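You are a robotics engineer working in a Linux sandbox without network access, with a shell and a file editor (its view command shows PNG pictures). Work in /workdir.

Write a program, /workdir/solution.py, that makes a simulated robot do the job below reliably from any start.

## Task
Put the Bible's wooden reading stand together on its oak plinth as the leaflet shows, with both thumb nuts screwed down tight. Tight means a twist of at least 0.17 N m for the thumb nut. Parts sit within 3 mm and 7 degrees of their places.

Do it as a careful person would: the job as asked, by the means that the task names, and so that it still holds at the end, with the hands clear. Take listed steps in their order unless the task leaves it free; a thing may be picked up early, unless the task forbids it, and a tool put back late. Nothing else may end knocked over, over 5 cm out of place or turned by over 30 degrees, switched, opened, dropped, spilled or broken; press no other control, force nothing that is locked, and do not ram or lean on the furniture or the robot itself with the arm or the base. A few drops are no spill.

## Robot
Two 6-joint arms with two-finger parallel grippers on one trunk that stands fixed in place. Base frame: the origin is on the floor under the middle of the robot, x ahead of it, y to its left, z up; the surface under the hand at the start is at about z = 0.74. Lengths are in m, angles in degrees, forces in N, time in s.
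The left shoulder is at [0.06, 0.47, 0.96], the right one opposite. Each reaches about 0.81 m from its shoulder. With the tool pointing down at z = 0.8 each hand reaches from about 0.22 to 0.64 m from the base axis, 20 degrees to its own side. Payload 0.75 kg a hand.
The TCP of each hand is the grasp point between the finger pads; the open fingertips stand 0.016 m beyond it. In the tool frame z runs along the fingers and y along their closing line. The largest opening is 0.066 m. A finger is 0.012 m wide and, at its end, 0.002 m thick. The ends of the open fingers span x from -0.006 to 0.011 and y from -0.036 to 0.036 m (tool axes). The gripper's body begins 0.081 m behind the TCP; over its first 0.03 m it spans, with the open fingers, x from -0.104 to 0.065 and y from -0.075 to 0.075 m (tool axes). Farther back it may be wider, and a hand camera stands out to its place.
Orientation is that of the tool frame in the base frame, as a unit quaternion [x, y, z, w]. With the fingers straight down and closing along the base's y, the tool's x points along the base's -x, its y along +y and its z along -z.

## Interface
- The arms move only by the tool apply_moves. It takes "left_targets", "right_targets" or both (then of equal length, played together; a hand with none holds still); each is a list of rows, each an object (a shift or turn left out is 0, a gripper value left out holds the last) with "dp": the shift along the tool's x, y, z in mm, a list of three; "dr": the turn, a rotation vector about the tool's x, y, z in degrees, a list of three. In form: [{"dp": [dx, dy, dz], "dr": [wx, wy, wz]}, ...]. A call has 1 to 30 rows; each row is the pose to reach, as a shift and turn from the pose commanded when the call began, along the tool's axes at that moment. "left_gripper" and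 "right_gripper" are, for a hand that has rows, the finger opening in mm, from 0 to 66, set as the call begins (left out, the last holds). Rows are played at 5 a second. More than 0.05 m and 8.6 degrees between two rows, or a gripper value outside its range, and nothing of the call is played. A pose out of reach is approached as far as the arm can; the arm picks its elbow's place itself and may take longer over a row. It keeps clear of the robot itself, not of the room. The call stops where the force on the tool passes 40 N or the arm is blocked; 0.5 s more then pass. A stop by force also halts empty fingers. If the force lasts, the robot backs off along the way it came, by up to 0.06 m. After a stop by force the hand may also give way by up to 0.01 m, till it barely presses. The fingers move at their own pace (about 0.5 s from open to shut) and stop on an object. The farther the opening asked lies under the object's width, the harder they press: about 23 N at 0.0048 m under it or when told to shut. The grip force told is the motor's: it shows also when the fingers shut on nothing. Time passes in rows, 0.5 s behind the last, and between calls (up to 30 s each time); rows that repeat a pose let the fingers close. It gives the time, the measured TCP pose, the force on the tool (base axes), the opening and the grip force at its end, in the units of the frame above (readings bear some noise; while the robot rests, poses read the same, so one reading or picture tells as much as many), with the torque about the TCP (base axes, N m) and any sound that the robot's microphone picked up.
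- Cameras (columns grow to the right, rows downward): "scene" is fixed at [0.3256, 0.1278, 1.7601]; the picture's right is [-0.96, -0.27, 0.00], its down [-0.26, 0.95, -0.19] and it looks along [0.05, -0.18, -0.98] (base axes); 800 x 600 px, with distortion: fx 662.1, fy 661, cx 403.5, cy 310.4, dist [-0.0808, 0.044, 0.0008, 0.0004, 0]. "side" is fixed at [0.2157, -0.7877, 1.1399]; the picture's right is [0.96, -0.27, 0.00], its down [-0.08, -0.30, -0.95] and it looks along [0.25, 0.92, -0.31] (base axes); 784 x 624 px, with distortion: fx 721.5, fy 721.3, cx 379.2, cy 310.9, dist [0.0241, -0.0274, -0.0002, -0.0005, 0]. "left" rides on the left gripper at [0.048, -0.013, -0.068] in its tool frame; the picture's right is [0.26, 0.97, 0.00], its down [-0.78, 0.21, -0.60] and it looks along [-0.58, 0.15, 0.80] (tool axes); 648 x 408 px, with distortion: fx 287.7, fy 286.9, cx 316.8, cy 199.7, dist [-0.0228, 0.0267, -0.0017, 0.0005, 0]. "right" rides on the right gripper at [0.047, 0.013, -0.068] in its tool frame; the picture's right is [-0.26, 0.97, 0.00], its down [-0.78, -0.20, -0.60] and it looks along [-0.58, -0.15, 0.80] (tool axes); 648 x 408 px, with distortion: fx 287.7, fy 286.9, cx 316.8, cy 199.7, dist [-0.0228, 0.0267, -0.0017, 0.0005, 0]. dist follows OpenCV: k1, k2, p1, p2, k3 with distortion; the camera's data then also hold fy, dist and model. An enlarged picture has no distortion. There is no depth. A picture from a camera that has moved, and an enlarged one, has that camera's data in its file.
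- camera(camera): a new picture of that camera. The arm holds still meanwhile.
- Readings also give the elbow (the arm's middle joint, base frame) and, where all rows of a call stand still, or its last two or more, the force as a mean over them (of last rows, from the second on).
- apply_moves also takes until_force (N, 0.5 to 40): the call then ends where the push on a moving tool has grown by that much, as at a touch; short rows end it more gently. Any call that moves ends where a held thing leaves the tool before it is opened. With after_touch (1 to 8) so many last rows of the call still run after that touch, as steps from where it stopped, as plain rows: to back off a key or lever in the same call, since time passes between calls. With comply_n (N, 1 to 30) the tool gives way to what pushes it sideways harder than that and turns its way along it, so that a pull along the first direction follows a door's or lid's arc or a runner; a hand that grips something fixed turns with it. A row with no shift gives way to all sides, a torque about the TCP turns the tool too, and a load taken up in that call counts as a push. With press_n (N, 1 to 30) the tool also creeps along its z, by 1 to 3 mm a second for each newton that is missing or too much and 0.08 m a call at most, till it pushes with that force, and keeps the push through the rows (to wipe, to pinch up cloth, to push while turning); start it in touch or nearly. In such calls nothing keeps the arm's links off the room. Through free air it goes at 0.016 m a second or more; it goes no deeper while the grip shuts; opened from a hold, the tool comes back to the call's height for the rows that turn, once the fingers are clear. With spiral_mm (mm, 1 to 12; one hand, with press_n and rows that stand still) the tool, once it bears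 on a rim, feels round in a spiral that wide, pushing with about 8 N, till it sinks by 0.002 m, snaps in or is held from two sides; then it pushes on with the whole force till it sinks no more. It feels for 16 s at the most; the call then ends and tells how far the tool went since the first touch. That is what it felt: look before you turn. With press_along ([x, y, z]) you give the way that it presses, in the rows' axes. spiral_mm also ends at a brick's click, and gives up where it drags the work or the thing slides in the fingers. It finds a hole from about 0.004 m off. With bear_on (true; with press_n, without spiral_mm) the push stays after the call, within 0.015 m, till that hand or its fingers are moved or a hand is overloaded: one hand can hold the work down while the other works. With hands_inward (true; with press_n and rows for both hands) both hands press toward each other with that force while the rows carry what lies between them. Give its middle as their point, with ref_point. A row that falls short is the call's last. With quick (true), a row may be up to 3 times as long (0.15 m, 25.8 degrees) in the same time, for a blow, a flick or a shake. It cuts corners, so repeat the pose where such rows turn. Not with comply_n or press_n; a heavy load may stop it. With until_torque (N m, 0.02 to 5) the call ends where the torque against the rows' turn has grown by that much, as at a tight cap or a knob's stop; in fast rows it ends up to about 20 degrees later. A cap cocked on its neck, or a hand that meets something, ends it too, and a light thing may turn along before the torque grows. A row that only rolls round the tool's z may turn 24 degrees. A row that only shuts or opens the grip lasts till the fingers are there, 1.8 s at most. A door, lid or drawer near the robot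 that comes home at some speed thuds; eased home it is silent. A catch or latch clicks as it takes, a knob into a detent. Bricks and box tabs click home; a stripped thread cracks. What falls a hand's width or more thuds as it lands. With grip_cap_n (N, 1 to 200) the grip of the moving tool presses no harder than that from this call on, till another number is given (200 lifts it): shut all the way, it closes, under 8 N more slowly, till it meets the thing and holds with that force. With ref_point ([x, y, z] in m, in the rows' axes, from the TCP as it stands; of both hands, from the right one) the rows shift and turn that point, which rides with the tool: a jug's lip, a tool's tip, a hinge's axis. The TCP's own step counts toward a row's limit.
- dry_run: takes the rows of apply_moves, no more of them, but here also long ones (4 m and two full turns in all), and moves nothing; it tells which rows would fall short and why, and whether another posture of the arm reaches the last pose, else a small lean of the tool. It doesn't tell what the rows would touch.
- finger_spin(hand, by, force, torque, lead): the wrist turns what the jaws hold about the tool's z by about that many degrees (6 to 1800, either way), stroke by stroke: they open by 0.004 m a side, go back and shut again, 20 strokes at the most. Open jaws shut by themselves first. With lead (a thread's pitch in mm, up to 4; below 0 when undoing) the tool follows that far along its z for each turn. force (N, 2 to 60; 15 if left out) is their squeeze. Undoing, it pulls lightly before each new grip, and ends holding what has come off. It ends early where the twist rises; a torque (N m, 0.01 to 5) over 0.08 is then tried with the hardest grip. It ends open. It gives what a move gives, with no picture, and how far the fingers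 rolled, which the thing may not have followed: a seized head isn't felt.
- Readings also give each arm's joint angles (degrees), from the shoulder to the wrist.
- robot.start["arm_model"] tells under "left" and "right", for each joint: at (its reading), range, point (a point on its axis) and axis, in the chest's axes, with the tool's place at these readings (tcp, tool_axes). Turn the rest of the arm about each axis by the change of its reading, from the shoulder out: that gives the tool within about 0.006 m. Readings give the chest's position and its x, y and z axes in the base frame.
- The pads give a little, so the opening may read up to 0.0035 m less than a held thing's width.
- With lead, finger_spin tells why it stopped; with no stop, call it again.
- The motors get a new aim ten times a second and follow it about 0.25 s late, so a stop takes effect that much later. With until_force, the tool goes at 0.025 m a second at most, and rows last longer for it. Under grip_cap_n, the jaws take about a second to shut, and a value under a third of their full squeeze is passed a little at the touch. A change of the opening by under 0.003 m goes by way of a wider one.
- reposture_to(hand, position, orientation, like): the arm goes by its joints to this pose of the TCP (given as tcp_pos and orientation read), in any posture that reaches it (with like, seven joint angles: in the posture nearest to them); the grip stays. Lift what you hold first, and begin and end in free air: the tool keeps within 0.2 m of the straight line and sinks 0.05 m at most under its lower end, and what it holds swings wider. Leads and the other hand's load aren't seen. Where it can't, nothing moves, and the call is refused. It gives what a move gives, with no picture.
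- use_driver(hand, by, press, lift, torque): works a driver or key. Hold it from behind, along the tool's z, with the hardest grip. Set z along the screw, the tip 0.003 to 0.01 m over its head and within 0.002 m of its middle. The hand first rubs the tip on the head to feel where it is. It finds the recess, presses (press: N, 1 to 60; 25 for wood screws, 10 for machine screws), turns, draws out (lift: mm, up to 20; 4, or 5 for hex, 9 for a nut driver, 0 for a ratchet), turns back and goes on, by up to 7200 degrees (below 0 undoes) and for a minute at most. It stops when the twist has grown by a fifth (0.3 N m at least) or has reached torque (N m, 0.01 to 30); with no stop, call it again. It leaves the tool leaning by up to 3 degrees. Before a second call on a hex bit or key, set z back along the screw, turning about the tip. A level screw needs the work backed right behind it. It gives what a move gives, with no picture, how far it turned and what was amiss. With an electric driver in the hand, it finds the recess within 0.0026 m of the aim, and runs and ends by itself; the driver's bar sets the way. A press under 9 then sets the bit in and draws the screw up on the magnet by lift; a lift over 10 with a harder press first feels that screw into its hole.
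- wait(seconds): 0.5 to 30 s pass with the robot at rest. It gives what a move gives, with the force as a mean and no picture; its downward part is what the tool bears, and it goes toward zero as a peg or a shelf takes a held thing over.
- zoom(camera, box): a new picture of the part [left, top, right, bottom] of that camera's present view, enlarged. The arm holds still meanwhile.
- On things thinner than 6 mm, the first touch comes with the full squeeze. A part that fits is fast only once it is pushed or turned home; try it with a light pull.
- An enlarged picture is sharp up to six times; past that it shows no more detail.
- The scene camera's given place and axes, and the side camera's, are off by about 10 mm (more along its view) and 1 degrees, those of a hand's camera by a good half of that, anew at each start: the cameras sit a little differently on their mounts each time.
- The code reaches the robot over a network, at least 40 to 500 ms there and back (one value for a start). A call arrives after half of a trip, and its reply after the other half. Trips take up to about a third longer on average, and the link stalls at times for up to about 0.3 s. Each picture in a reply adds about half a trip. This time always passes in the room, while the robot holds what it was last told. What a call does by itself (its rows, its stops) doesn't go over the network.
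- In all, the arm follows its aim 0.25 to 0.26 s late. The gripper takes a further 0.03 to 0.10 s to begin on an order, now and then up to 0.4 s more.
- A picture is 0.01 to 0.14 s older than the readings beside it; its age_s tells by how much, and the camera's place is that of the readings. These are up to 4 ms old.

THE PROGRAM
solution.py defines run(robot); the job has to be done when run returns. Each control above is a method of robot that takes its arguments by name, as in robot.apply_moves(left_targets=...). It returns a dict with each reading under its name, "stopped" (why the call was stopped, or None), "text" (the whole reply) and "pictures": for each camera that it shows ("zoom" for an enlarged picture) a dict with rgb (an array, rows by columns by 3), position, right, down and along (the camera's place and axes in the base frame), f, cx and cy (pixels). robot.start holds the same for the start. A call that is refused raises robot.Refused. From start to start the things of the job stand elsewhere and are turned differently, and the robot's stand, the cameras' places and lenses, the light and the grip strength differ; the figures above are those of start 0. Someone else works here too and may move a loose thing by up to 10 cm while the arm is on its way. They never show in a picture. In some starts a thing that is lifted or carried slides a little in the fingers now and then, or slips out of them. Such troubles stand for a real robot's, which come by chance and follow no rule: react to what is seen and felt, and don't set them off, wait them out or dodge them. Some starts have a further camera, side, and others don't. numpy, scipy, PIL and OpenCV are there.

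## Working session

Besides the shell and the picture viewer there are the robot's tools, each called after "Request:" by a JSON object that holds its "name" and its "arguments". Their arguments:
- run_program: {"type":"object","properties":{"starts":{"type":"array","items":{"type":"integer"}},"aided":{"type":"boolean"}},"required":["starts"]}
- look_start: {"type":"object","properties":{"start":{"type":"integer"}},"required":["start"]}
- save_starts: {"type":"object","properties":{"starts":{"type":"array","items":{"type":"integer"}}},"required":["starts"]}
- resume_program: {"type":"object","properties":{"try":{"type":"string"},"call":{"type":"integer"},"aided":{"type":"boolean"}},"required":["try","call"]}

Start 0 reads:
time_s: 0.0
left_tcp_pos: [0.3746, 0.1833, 0.9871]
left_orientation: [0.001, 1.0, 0.006, -0.005]
left_wrist_force: [0.9, -0.3, 0.2]
left_wrist_torque: [0.04, 0.04, -0.02]
left_opening: 0.066
left_grip_force: 0.0
left_joint angles: [42.4, 14.5, 0.0, 84.8, -0.1, 81.6, 42.2]
left_elbow: [0.1579, 0.3803, 1.2349]
right_tcp_pos: [0.3206, -0.1478, 1.0644]
right_orientation: [-0.002, 1.0, -0.007, -0.004]
right_wrist_force: [-0.6, -1.1, -0.5]
right_wrist_torque: [-0.03, 0.02, 0.01]
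right_opening: 0.066
right_grip_force: 0.1
right_joint angles: [51.1, 11.5, 0.0, 74.3, -0.1, 95.2, 50.8]
right_elbow: [0.1341, -0.3778, 1.242]
chest position: [0.0001, -0.0, 0.9598]
chest axes: [[1.0, 0.0004, 0.0], [-0.0004, 1.0, 0.0], [0.0, 0.0, 1.0]]
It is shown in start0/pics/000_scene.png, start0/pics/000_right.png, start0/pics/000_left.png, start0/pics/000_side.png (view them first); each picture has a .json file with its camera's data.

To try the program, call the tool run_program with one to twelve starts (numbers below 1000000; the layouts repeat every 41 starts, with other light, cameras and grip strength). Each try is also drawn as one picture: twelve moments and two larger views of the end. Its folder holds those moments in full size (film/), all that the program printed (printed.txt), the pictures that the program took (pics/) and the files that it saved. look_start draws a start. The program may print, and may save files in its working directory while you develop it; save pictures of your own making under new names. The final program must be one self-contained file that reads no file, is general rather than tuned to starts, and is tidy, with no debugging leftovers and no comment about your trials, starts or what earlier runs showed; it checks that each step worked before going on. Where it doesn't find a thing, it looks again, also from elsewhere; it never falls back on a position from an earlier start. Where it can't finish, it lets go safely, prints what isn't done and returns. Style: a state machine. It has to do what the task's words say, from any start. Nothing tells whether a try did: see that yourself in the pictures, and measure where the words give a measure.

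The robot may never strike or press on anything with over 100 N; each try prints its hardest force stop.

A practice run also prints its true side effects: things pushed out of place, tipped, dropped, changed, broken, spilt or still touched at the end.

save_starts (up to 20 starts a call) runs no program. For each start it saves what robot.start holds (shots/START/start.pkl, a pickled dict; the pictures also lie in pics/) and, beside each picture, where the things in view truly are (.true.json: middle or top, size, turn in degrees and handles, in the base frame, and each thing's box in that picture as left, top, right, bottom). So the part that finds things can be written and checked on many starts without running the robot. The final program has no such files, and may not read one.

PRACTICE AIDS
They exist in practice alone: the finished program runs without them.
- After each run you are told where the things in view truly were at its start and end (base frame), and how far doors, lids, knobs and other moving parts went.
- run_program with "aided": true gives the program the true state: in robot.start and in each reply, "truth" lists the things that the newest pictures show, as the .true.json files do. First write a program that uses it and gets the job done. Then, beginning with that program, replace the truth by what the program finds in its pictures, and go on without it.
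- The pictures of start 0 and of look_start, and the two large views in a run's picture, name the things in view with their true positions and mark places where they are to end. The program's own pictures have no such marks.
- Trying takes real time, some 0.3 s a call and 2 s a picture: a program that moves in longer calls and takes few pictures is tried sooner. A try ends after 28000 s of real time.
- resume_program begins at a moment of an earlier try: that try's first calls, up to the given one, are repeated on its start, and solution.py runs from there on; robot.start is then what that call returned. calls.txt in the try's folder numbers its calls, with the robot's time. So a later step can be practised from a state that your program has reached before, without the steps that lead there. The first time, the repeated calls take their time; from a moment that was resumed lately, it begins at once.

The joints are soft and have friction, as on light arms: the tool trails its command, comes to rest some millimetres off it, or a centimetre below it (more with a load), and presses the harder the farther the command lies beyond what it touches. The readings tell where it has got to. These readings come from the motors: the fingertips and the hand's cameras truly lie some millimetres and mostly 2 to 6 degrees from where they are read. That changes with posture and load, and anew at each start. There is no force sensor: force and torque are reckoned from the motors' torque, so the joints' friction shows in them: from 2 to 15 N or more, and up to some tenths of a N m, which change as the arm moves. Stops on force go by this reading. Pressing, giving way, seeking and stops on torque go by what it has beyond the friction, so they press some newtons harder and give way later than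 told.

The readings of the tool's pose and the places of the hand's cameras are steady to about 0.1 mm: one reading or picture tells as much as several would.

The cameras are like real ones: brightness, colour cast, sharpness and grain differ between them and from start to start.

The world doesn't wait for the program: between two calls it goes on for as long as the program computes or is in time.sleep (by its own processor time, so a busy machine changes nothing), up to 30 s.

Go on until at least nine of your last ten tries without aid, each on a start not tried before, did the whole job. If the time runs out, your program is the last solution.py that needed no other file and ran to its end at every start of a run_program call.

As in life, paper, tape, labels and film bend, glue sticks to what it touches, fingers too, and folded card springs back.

```bash
cd /workdir; ls -laR . | head -100; nproc; free -g; python3 -V; python3 -c "import cv2, scipy, numpy; print(cv2.__version__, scipy.__version__, numpy.__version__)"
```

```text
.:
total 16
drwxr-xr-x  4 agent agent 4096 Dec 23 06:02 .
drwxr-xr-x 22 root  root  4096 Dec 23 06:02 ..
drwxr-xr-x  2 agent agent 4096 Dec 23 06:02 pics
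drwxr-xr-x  3 agent agent 4096 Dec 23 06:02 start0

./pics:
total 8
drwxr-xr-x 2 agent agent 4096 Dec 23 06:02 .
drwxr-xr-x 4 agent agent 4096 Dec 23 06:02 ..

./start0:
total 12
drwxr-xr-x 3 agent agent 4096 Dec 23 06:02 .
drwxr-xr-x 4 agent agent 4096 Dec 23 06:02 ..
drwxr-xr-x 2 agent agent 4096 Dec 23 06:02 pics

./start0/pics:
total 2088
drwxr-xr-x 2 agent agent   4096 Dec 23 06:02 .
drwxr-xr-x 3 agent agent   4096 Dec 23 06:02 ..
-rw-r--r-- 1 agent agent    276 Jan  1  1970 000_left.json
-rw-r--r-- 1 agent agent 372229 Jan  1  1970 000_left.png
-rw-r--r-- 1 agent agent    276 Jan  1  1970 000_right.json
-rw-r--r-- 1 agent agent 358479 Jan  1  1970 000_right.png
-rw-r--r-- 1 agent agent    275 Jan  1  1970 000_scene.json
-rw-r--r-- 1 agent agent 665036 Jan  1  1970 000_scene.png
-rw-r--r-- 1 agent agent    279 Jan  1  1970 000_side.json
-rw-r--r-- 1 agent agent 710503 Jan  1  1970 000_side.png
2
               total        used        free      shared  buff/cache   available
Mem:               3           0           3           0           0           3
Swap:              0           0           0
Python 3.13.15
4.12.0 1.16.1 2.3.5
```

View /workdir/start0/pics/000_scene.png

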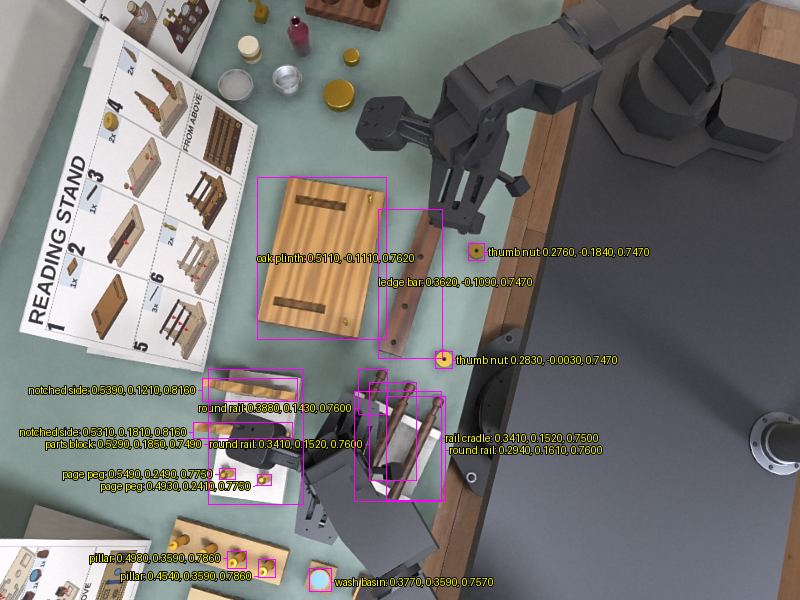

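View /workdir/start0/pics/000_side.png

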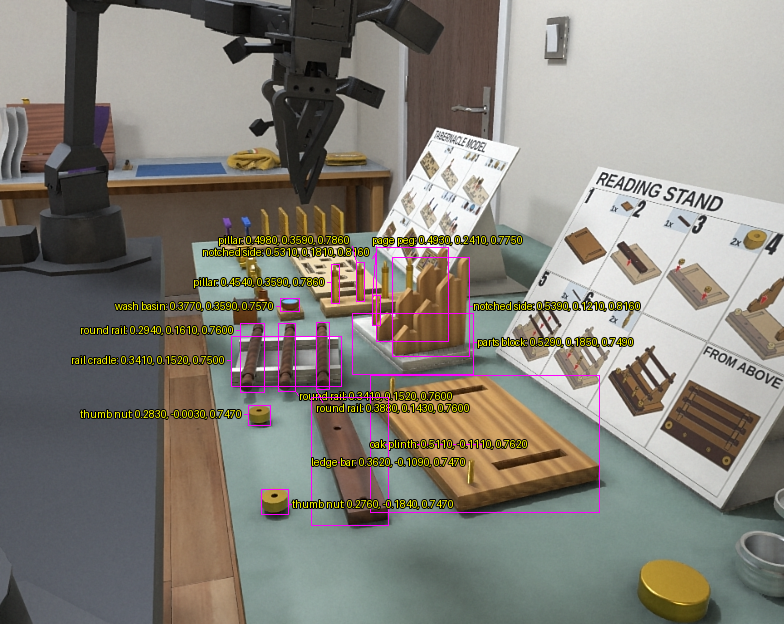

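View /workdir/start0/pics/000_left.png

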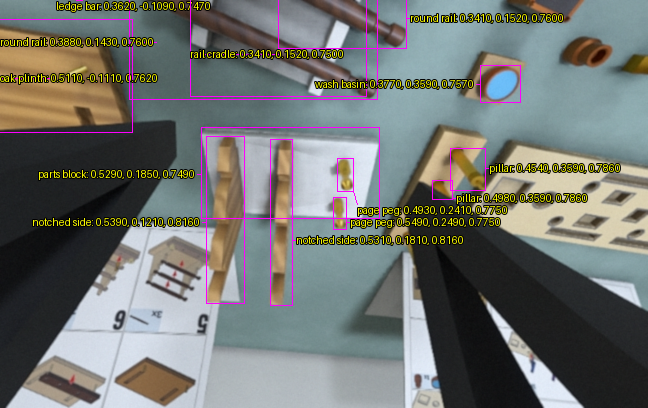

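View /workdir/start0/pics/000_right.png

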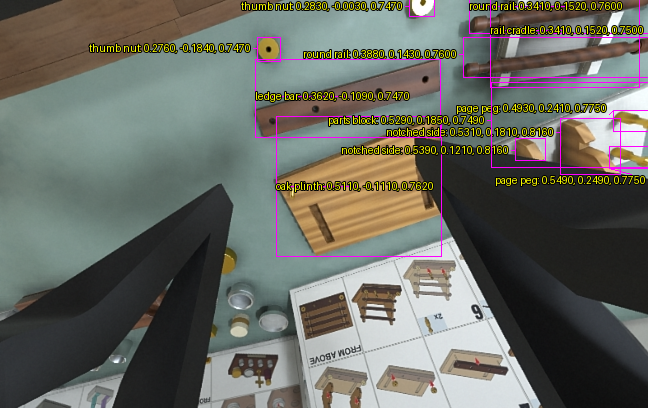

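Request:
{"name": "save_starts", "arguments": {"starts": [0,1,2,3,4,5,6,7,8,9,10,11,12,13,14,15,16,17,18,19]}}

```text
shots/0: start.pkl, pics/000_scene.true.json, pics/000_right.true.json, pics/000_left.true.json, pics/000_side.true.json
shots/1: start.pkl, pics/000_scene.true.json, pics/000_right.true.json, pics/000_left.true.json, pics/000_side.true.json
shots/2: start.pkl, pics/000_scene.true.json, pics/000_right.true.json, pics/000_left.true.json, pics/000_side.true.json
shots/3: start.pkl, pics/000_scene.true.json, pics/000_right.true.json, pics/000_left.true.json, pics/000_side.true.json
shots/4: start.pkl, pics/000_scene.true.json, pics/000_right.true.json, pics/000_left.true.json, pics/000_side.true.json
shots/5: start.pkl, pics/000_scene.true.json, pics/000_right.true.json, pics/000_left.true.json, pics/000_side.true.json
shots/6: start.pkl, pics/000_scene.true.json, pics/000_right.true.json, pics/000_left.true.json, pics/000_side.true.json
shots/7: start.pkl, pics/000_scene.true.json, pics/000_right.true.json, pics/000_left.true.json, pics/000_side.true.json
shots/8: start.pkl, pics/000_scene.true.json, pics/000_right.true.json, pics/000_left.true.json, pics/000_side.true.json
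shots/9: start.pkl, pics/000_scene.true.json, pics/000_right.true.json, pics/000_left.true.json, pics/000_side.true.json
shots/10: start.pkl, pics/000_scene.true.json, pics/000_right.true.json, pics/000_left.true.json, pics/000_side.true.json
shots/11: start.pkl, pics/000_scene.true.json, pics/000_right.true.json, pics/000_left.true.json, pics/000_side.true.json
shots/12: start.pkl, pics/000_scene.true.json, pics/000_right.true.json, pics/000_left.true.json, pics/000_side.true.json
shots/13: start.pkl, pics/000_scene.true.json, pics/000_right.true.json, pics/000_left.true.json, pics/000_side.true.json
shots/14: start.pkl, pics/000_scene.true.json, pics/000_right.true.json, pics/000_left.true.json, pics/000_side.true.json
shots/15: start.pkl, pics/000_scene.true.json, pics/000_right.true.json, pics/000_left.true.json, pics/000_side.true.json
shots/16: start.pkl, pics/000_scene.true.json, pics/000_right.true.json, pics/000_left.true.json, pics/000_side.true.json
shots/17: start.pkl, pics/000_scene.true.json, pics/000_right.true.json, pics/000_left.true.json, pics/000_side.true.json
shots/18: start.pkl, pics/000_scene.true.json, pics/000_right.true.json, pics/000_left.true.json, pics/000_side.true.json
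shots/19: start.pkl, pics/000_scene.true.json, pics/000_right.true.json, pics/000_left.true.json, pics/000_side.true.json
```

```bash
cd /workdir; cat start0/pics/*.json; ls -R shots | head -40
```

```text
{"position": [0.3285, 0.1698, 1.0548], "right": [-0.2534, 0.9673, 0.0138], "down": [0.7824, 0.1965, 0.591], "along": [0.5689, 0.1607, -0.8066], "f": 287.7, "cx": 316.8, "cy": 199.7, "fy": 286.9, "dist": [-0.0228, 0.0267, -0.0017, 0.0005, 0], "model": "radial", "age_s": 0.033}{"position": [0.2733, -0.1344, 1.1317], "right": [0.252, 0.9677, -0.016], "down": [0.781, -0.1936, 0.5937], "along": [0.5715, -0.162, -0.8045], "f": 287.7, "cx": 316.8, "cy": 199.7, "fy": 286.9, "dist": [-0.0228, 0.0267, -0.0017, 0.0005, 0], "model": "radial", "age_s": 0.034}{"position": [0.3256, 0.1278, 1.7601], "right": [-0.9642, -0.2652, 0.0], "down": [-0.2605, 0.947, -0.1879], "along": [0.0498, -0.1812, -0.9822], "f": 662.1, "cx": 403.5, "cy": 310.4, "fy": 661.0, "dist": [-0.0808, 0.044, 0.0008, 0.0004, 0], "model": "radial", "age_s": 0.035}{"position": [0.2157, -0.7877, 1.1399], "right": [0.9642, -0.2653, 0.0], "down": [-0.0835, -0.3033, -0.9492], "along": [0.2518, 0.9152, -0.3146], "f": 721.5, "cx": 379.2, "cy": 310.9, "fy": 721.3, "dist": [0.0241, -0.0274, -0.0002, -0.0005, 0], "model": "radial", "age_s": 0.023}shots:
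0
1
10
11
12
13
14
15
16
17
18
19
2
3
4
5
6
7
8
9

shots/0:
pics
start.pkl

shots/0/pics:
000_left.json
000_left.png
000_left.true.json
000_right.json
000_right.png
000_right.true.json
000_scene.json
000_scene.png
000_scene.true.json
000_side.json
000_side.png
000_side.true.json
```

Request:
{"name": "save_starts", "arguments": {"starts": [20,21,22,23,24,25,26,27,28,29,30,31,32,33,34,35,36,37,38,39]}}

```text
shots/20: start.pkl, pics/000_scene.true.json, pics/000_right.true.json, pics/000_left.true.json, pics/000_side.true.json
shots/21: start.pkl, pics/000_scene.true.json, pics/000_right.true.json, pics/000_left.true.json, pics/000_side.true.json
shots/22: start.pkl, pics/000_scene.true.json, pics/000_right.true.json, pics/000_left.true.json, pics/000_side.true.json
shots/23: start.pkl, pics/000_scene.true.json, pics/000_right.true.json, pics/000_left.true.json, pics/000_side.true.json
shots/24: start.pkl, pics/000_scene.true.json, pics/000_right.true.json, pics/000_left.true.json, pics/000_side.true.json
shots/25: start.pkl, pics/000_scene.true.json, pics/000_right.true.json, pics/000_left.true.json, pics/000_side.true.json
shots/26: start.pkl, pics/000_scene.true.json, pics/000_right.true.json, pics/000_left.true.json, pics/000_side.true.json
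shots/27: start.pkl, pics/000_scene.true.json, pics/000_right.true.json, pics/000_left.true.json, pics/000_side.true.json
shots/28: start.pkl, pics/000_scene.true.json, pics/000_right.true.json, pics/000_left.true.json, pics/000_side.true.json
shots/29: start.pkl, pics/000_scene.true.json, pics/000_right.true.json, pics/000_left.true.json, pics/000_side.true.json
shots/30: start.pkl, pics/000_scene.true.json, pics/000_right.true.json, pics/000_left.true.json, pics/000_side.true.json
shots/31: start.pkl, pics/000_scene.true.json, pics/000_right.true.json, pics/000_left.true.json, pics/000_side.true.json
shots/32: start.pkl, pics/000_scene.true.json, pics/000_right.true.json, pics/000_left.true.json, pics/000_side.true.json
shots/33: start.pkl, pics/000_scene.true.json, pics/000_right.true.json, pics/000_left.true.json, pics/000_side.true.json
shots/34: start.pkl, pics/000_scene.true.json, pics/000_right.true.json, pics/000_left.true.json, pics/000_side.true.json
shots/35: start.pkl, pics/000_scene.true.json, pics/000_right.true.json, pics/000_left.true.json, pics/000_side.true.json
shots/36: start.pkl, pics/000_scene.true.json, pics/000_right.true.json, pics/000_left.true.json, pics/000_side.true.json
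shots/37: start.pkl, pics/000_scene.true.json, pics/000_right.true.json, pics/000_left.true.json, pics/000_side.true.json
shots/38: start.pkl, pics/000_scene.true.json, pics/000_right.true.json, pics/000_left.true.json, pics/000_side.true.json
shots/39: start.pkl, pics/000_scene.true.json, pics/000_right.true.json, pics/000_left.true.json, pics/000_side.true.json
```

```bash
cd /workdir; cat shots/0/pics/000_scene.true.json; echo; python3 -c "
import pickle,pprint
s=pickle.load(open('shots/0/start.pkl','rb'))
for k,v in s.items():
    if k=='pictures':
        for c,p in v.items(): print(c,{a:(b if a!='rgb' else b.shape) for a,b in p.items()})
    else: print(k,':',v)
"
```

```text
{"time_s": 0.0, "things": [{"name": "oak plinth", "centre": [0.511, -0.111, 0.762], "size": [0.24, 0.16, 0.044], "yaw": -85.0, "tilt": 0, "foot_top_z": [0.74, 0.784], "box": [257, 177, 386, 339]}, {"name": "notched side", "centre": [0.531, 0.181, 0.816], "size": [0.012, 0.11, 0.14], "yaw": -82.0, "tilt": 0, "foot_top_z": [0.746, 0.886], "box": [193, 422, 292, 438]}, {"name": "page peg", "centre": [0.493, 0.241, 0.775], "size": [0.013, 0.013, 0.058], "yaw": -82.0, "tilt": 0, "foot_top_z": [0.746, 0.804], "box": [257, 474, 271, 485]}, {"name": "notched side", "centre": [0.539, 0.121, 0.816], "size": [0.012, 0.11, 0.14], "yaw": -82.0, "tilt": 0, "foot_top_z": [0.746, 0.886], "box": [202, 378, 297, 401]}, {"name": "page peg", "centre": [0.549, 0.249, 0.775], "size": [0.013, 0.013, 0.058], "yaw": -82.0, "tilt": 0, "foot_top_z": [0.746, 0.804], "box": [219, 468, 235, 479]}, {"name": "round rail", "centre": [0.294, 0.161, 0.76], "size": [0.212, 0.016, 0.016], "yaw": -101.0, "tilt": 0, "foot_top_z": [0.752, 0.768], "box": [386, 396, 445, 500]}, {"name": "round rail", "centre": [0.341, 0.152, 0.76],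 "size": [0.212, 0.016, 0.016], "yaw": -101.0, "tilt": 0, "foot_top_z": [0.752, 0.768], "box": [369, 382, 416, 480]}, {"name": "round rail", "centre": [0.388, 0.143, 0.76], "size": [0.212, 0.016, 0.016], "yaw": -101.0, "tilt": 0, "foot_top_z": [0.752, 0.768], "box": [358, 369, 387, 414]}, {"name": "ledge bar", "centre": [0.362, -0.109, 0.747], "size": [0.24, 0.038, 0.014], "yaw": -92.0, "tilt": 0, "foot_top_z": [0.74, 0.754], "box": [378, 209, 442, 358]}, {"name": "thumb nut", "centre": [0.283, -0.003, 0.747], "size": [0.025, 0.025, 0.015], "yaw": 46.0, "tilt": 0, "foot_top_z": [0.74, 0.755], "box": [435, 351, 452, 368]}, {"name": "thumb nut", "centre": [0.276, -0.184, 0.747], "size": [0.025, 0.025, 0.015], "yaw": 6.0, "tilt": 0, "foot_top_z": [0.74, 0.755], "box": [468, 243, 484, 260]}, {"name": "rail cradle", "centre": [0.341, 0.152, 0.75], "size": [0.12, 0.144, 0.021], "yaw": -101.0, "tilt": 0, "foot_top_z": [0.74, 0.761], "box": [354, 391, 441, 501]}, {"name": "parts block", "centre": [0.529, 0.185, 0.749], "size": [0.19, 0.11, 0.018], "yaw": -82.0, "tilt": 0, "foot_top_z": [0.74, 0.758], "box": [208, 369, 303, 504]}, {"name": "pillar", "centre": [0.454, 0.359, 0.786], "size": [0.012, 0.012, 0.08], "yaw": -90.0, "tilt": 0, "foot_top_z": [0.746, 0.826], "box": [258, 559, 275, 577]}, {"name": "wash basin", "centre": [0.377, 0.359, 0.757], "size": [0.03, 0.03, 0.022], "yaw": -90.0, "tilt": 0, "foot_top_z": [0.746, 0.768], "box": [309, 568, 331, 591]}, {"name": "pillar", "centre": [0.498, 0.359, 0.786], "size": [0.012, 0.012, 0.08], "yaw": -90.0, "tilt": 0, "foot_top_z": [0.746, 0.826], "box": [227, 551, 246, 568]}]}
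stopped : None
text : time_s: 0.0
left_tcp_pos: [0.3746, 0.1833, 0.9871]
left_orientation: [0.001, 1.0, 0.006, -0.005]
left_wrist_force: [0.9, -0.3, 0.2]
left_wrist_torque: [0.04, 0.04, -0.02]
left_opening: 0.066
left_grip_force: 0.0
left_joint angles: [42.4, 14.5, 0.0, 84.8, -0.1, 81.6, 42.2]
left_elbow: [0.1579, 0.3803, 1.2349]
right_tcp_pos: [0.3206, -0.1478, 1.0644]
right_orientation: [-0.002, 1.0, -0.007, -0.004]
right_wrist_force: [-0.6, -1.1, -0.5]
right_wrist_torque: [-0.03, 0.02, 0.01]
right_opening: 0.066
right_grip_force: 0.1
right_joint angles: [51.1, 11.5, 0.0, 74.3, -0.1, 95.2, 50.8]
right_elbow: [0.1341, -0.3778, 1.242]
chest position: [0.0001, -0.0, 0.9598]
chest axes: [[1.0, 0.0004, 0.0], [-0.0004, 1.0, 0.0], [0.0, 0.0, 1.0]]
time_s : 0.0
left_tcp_pos : [0.3746, 0.1833, 0.9871]
left_orientation : [0.001, 1.0, 0.006, -0.005]
left_wrist_force : [0.9, -0.3, 0.2]
left_wrist_torque : [0.04, 0.04, -0.02]
left_opening : 0.066
left_grip_force : 0.0
left_joint angles : [42.4, 14.5, 0.0, 84.8, -0.1, 81.6, 42.2]
left_elbow : [0.1579, 0.3803, 1.2349]
right_tcp_pos : [0.3206, -0.1478, 1.0644]
right_orientation : [-0.002, 1.0, -0.007, -0.004]
right_wrist_force : [-0.6, -1.1, -0.5]
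right_wrist_torque : [-0.03, 0.02, 0.01]
right_opening : 0.066
right_grip_force : 0.1
right_joint angles : [51.1, 11.5, 0.0, 74.3, -0.1, 95.2, 50.8]
right_elbow : [0.1341, -0.3778, 1.242]
chest position : [0.0001, -0.0, 0.9598]
chest axes : [[1.0, 0.0004, 0.0], [-0.0004, 1.0, 0.0], [0.0, 0.0, 1.0]]
scene {'position': array([0.3256, 0.1278, 1.7601]), 'right': array([-0.9642, -0.2652,  0.    ]), 'down': array([-0.2605,  0.947 , -0.1879]), 'along': array([ 0.0498, -0.1812, -0.9822]), 'f': 662.1, 'cx': 403.5, 'cy': 310.4, 'fy': 661.0, 'dist': array([-0.0808,  0.044 ,  0.0008,  0.0004,  0.    ]), 'model': 'radial', 'age_s': 0.035, 'rgb': (600, 800, 3)}
right {'position': array([ 0.2733, -0.1344,  1.1317]), 'right': array([ 0.252 ,  0.9677, -0.016 ]), 'down': array([ 0.781 , -0.1936,  0.5937]), 'along': array([ 0.5715, -0.162 , -0.8045]), 'f': 287.7, 'cx': 316.8, 'cy': 199.7, 'fy': 286.9, 'dist': array([-0.0228,  0.0267, -0.0017,  0.0005,  0.    ]), 'model': 'radial', 'age_s': 0.034, 'rgb': (408, 648, 3)}
left {'position': array([0.3285, 0.1698, 1.0548]), 'right': array([-0.2534,  0.9673,  0.0138]), 'down': array([0.7824, 0.1965, 0.591 ]), 'along': array([ 0.5689,  0.1607, -0.8066]), 'f': 287.7, 'cx': 316.8, 'cy': 199.7, 'fy': 286.9, 'dist': array([-0.0228,  0.0267, -0.0017,  0.0005,  0.    ]), 'model': 'radial', 'age_s': 0.033, 'rgb': (408, 648, 3)}
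side {'position': array([ 0.2157, -0.7877,  1.1399]), 'right': array([ 0.9642, -0.2653,  0.    ]), 'down': array([-0.0835, -0.3033, -0.9492]), 'along': array([ 0.2518,  0.9152, -0.3146]), 'f': 721.5, 'cx': 379.2, 'cy': 310.9, 'fy': 721.3, 'dist': array([ 0.0241, -0.0274, -0.0002, -0.0005,  0.    ]), 'model': 'radial', 'age_s': 0.023, 'rgb': (624, 784, 3)}
arm_model : {'left': {'at': [42.37, 14.55, 0.0, 84.82, -0.08, 81.56, 42.18], 'range': [[-175.0, 175.0], [-104.0, 70.0], [0.0, 0.0], [2.0, 178.0], [-175.0, 175.0], [-105.0, 126.0], [-175.0, 175.0]], 'point': [[0.06, 0.47, -0.048], [0.06, 0.47, 0.0], [0.06, 0.47, 0.0], [0.1583, 0.3804, 0.2754], [0.3041, 0.2474, 0.2429], [0.377, 0.1809, 0.2266], [0.3758, 0.1822, 0.1219]], 'axis': [[0.0, 0.0, -1.0], [0.6739, 0.7388, 0.0], [0.0, 0.0, 0.0], [0.6739, 0.7388, 0.0], [-0.729, 0.6649, 0.1628], [0.674, 0.7387, 0.0013], [0.011, -0.0118, 0.9999]], 'slides': [False, False, False, False, False, False, False], 'tcp': [0.3748, 0.1833, 0.0269], 'tool_axes': [[-0.9999, 0.0026, 0.0103], [0.0027, 0.9999, 0.0118], [-0.0102, 0.0118, -0.9999]]}, 'right': {'at': [51.09, 11.53, 0.0, 74.26, -0.15, 95.15, 50.81], 'range': [[-175.0, 175.0], [-104.0, 70.0], [0.0, 0.0], [2.0, 178.0], [-175.0, 175.0], [-105.0, 126.0], [-175.0, 175.0]], 'point': [[0.06, -0.47, -0.0481], [0.06, -0.47, 0.0], [0.06, -0.47, 0.0], [0.1343, -0.378, 0.2821], [0.2596, -0.2228, 0.2968], [0.3222, -0.1452, 0.3041], [0.3214, -0.1467, 0.1994]], 'axis': [[0.0, 0.0, 1.0], [-0.7781, 0.6282, 0.0], [0.0, 0.0, 0.0], [-0.7781, 0.6282, 0.0], [0.6265, 0.776, 0.0735], [-0.778, 0.6283, -0.0026], [-0.0083, -0.0143, -0.9999]], 'slides': [False, False, False, False, False, False, False], 'tcp': [0.3207, -0.148, 0.1044], 'tool_axes': [[-1.0, -0.0038, 0.0075], [-0.0039, 0.9999, -0.0143], [-0.0075,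 -0.0143, -0.9999]]}}
```

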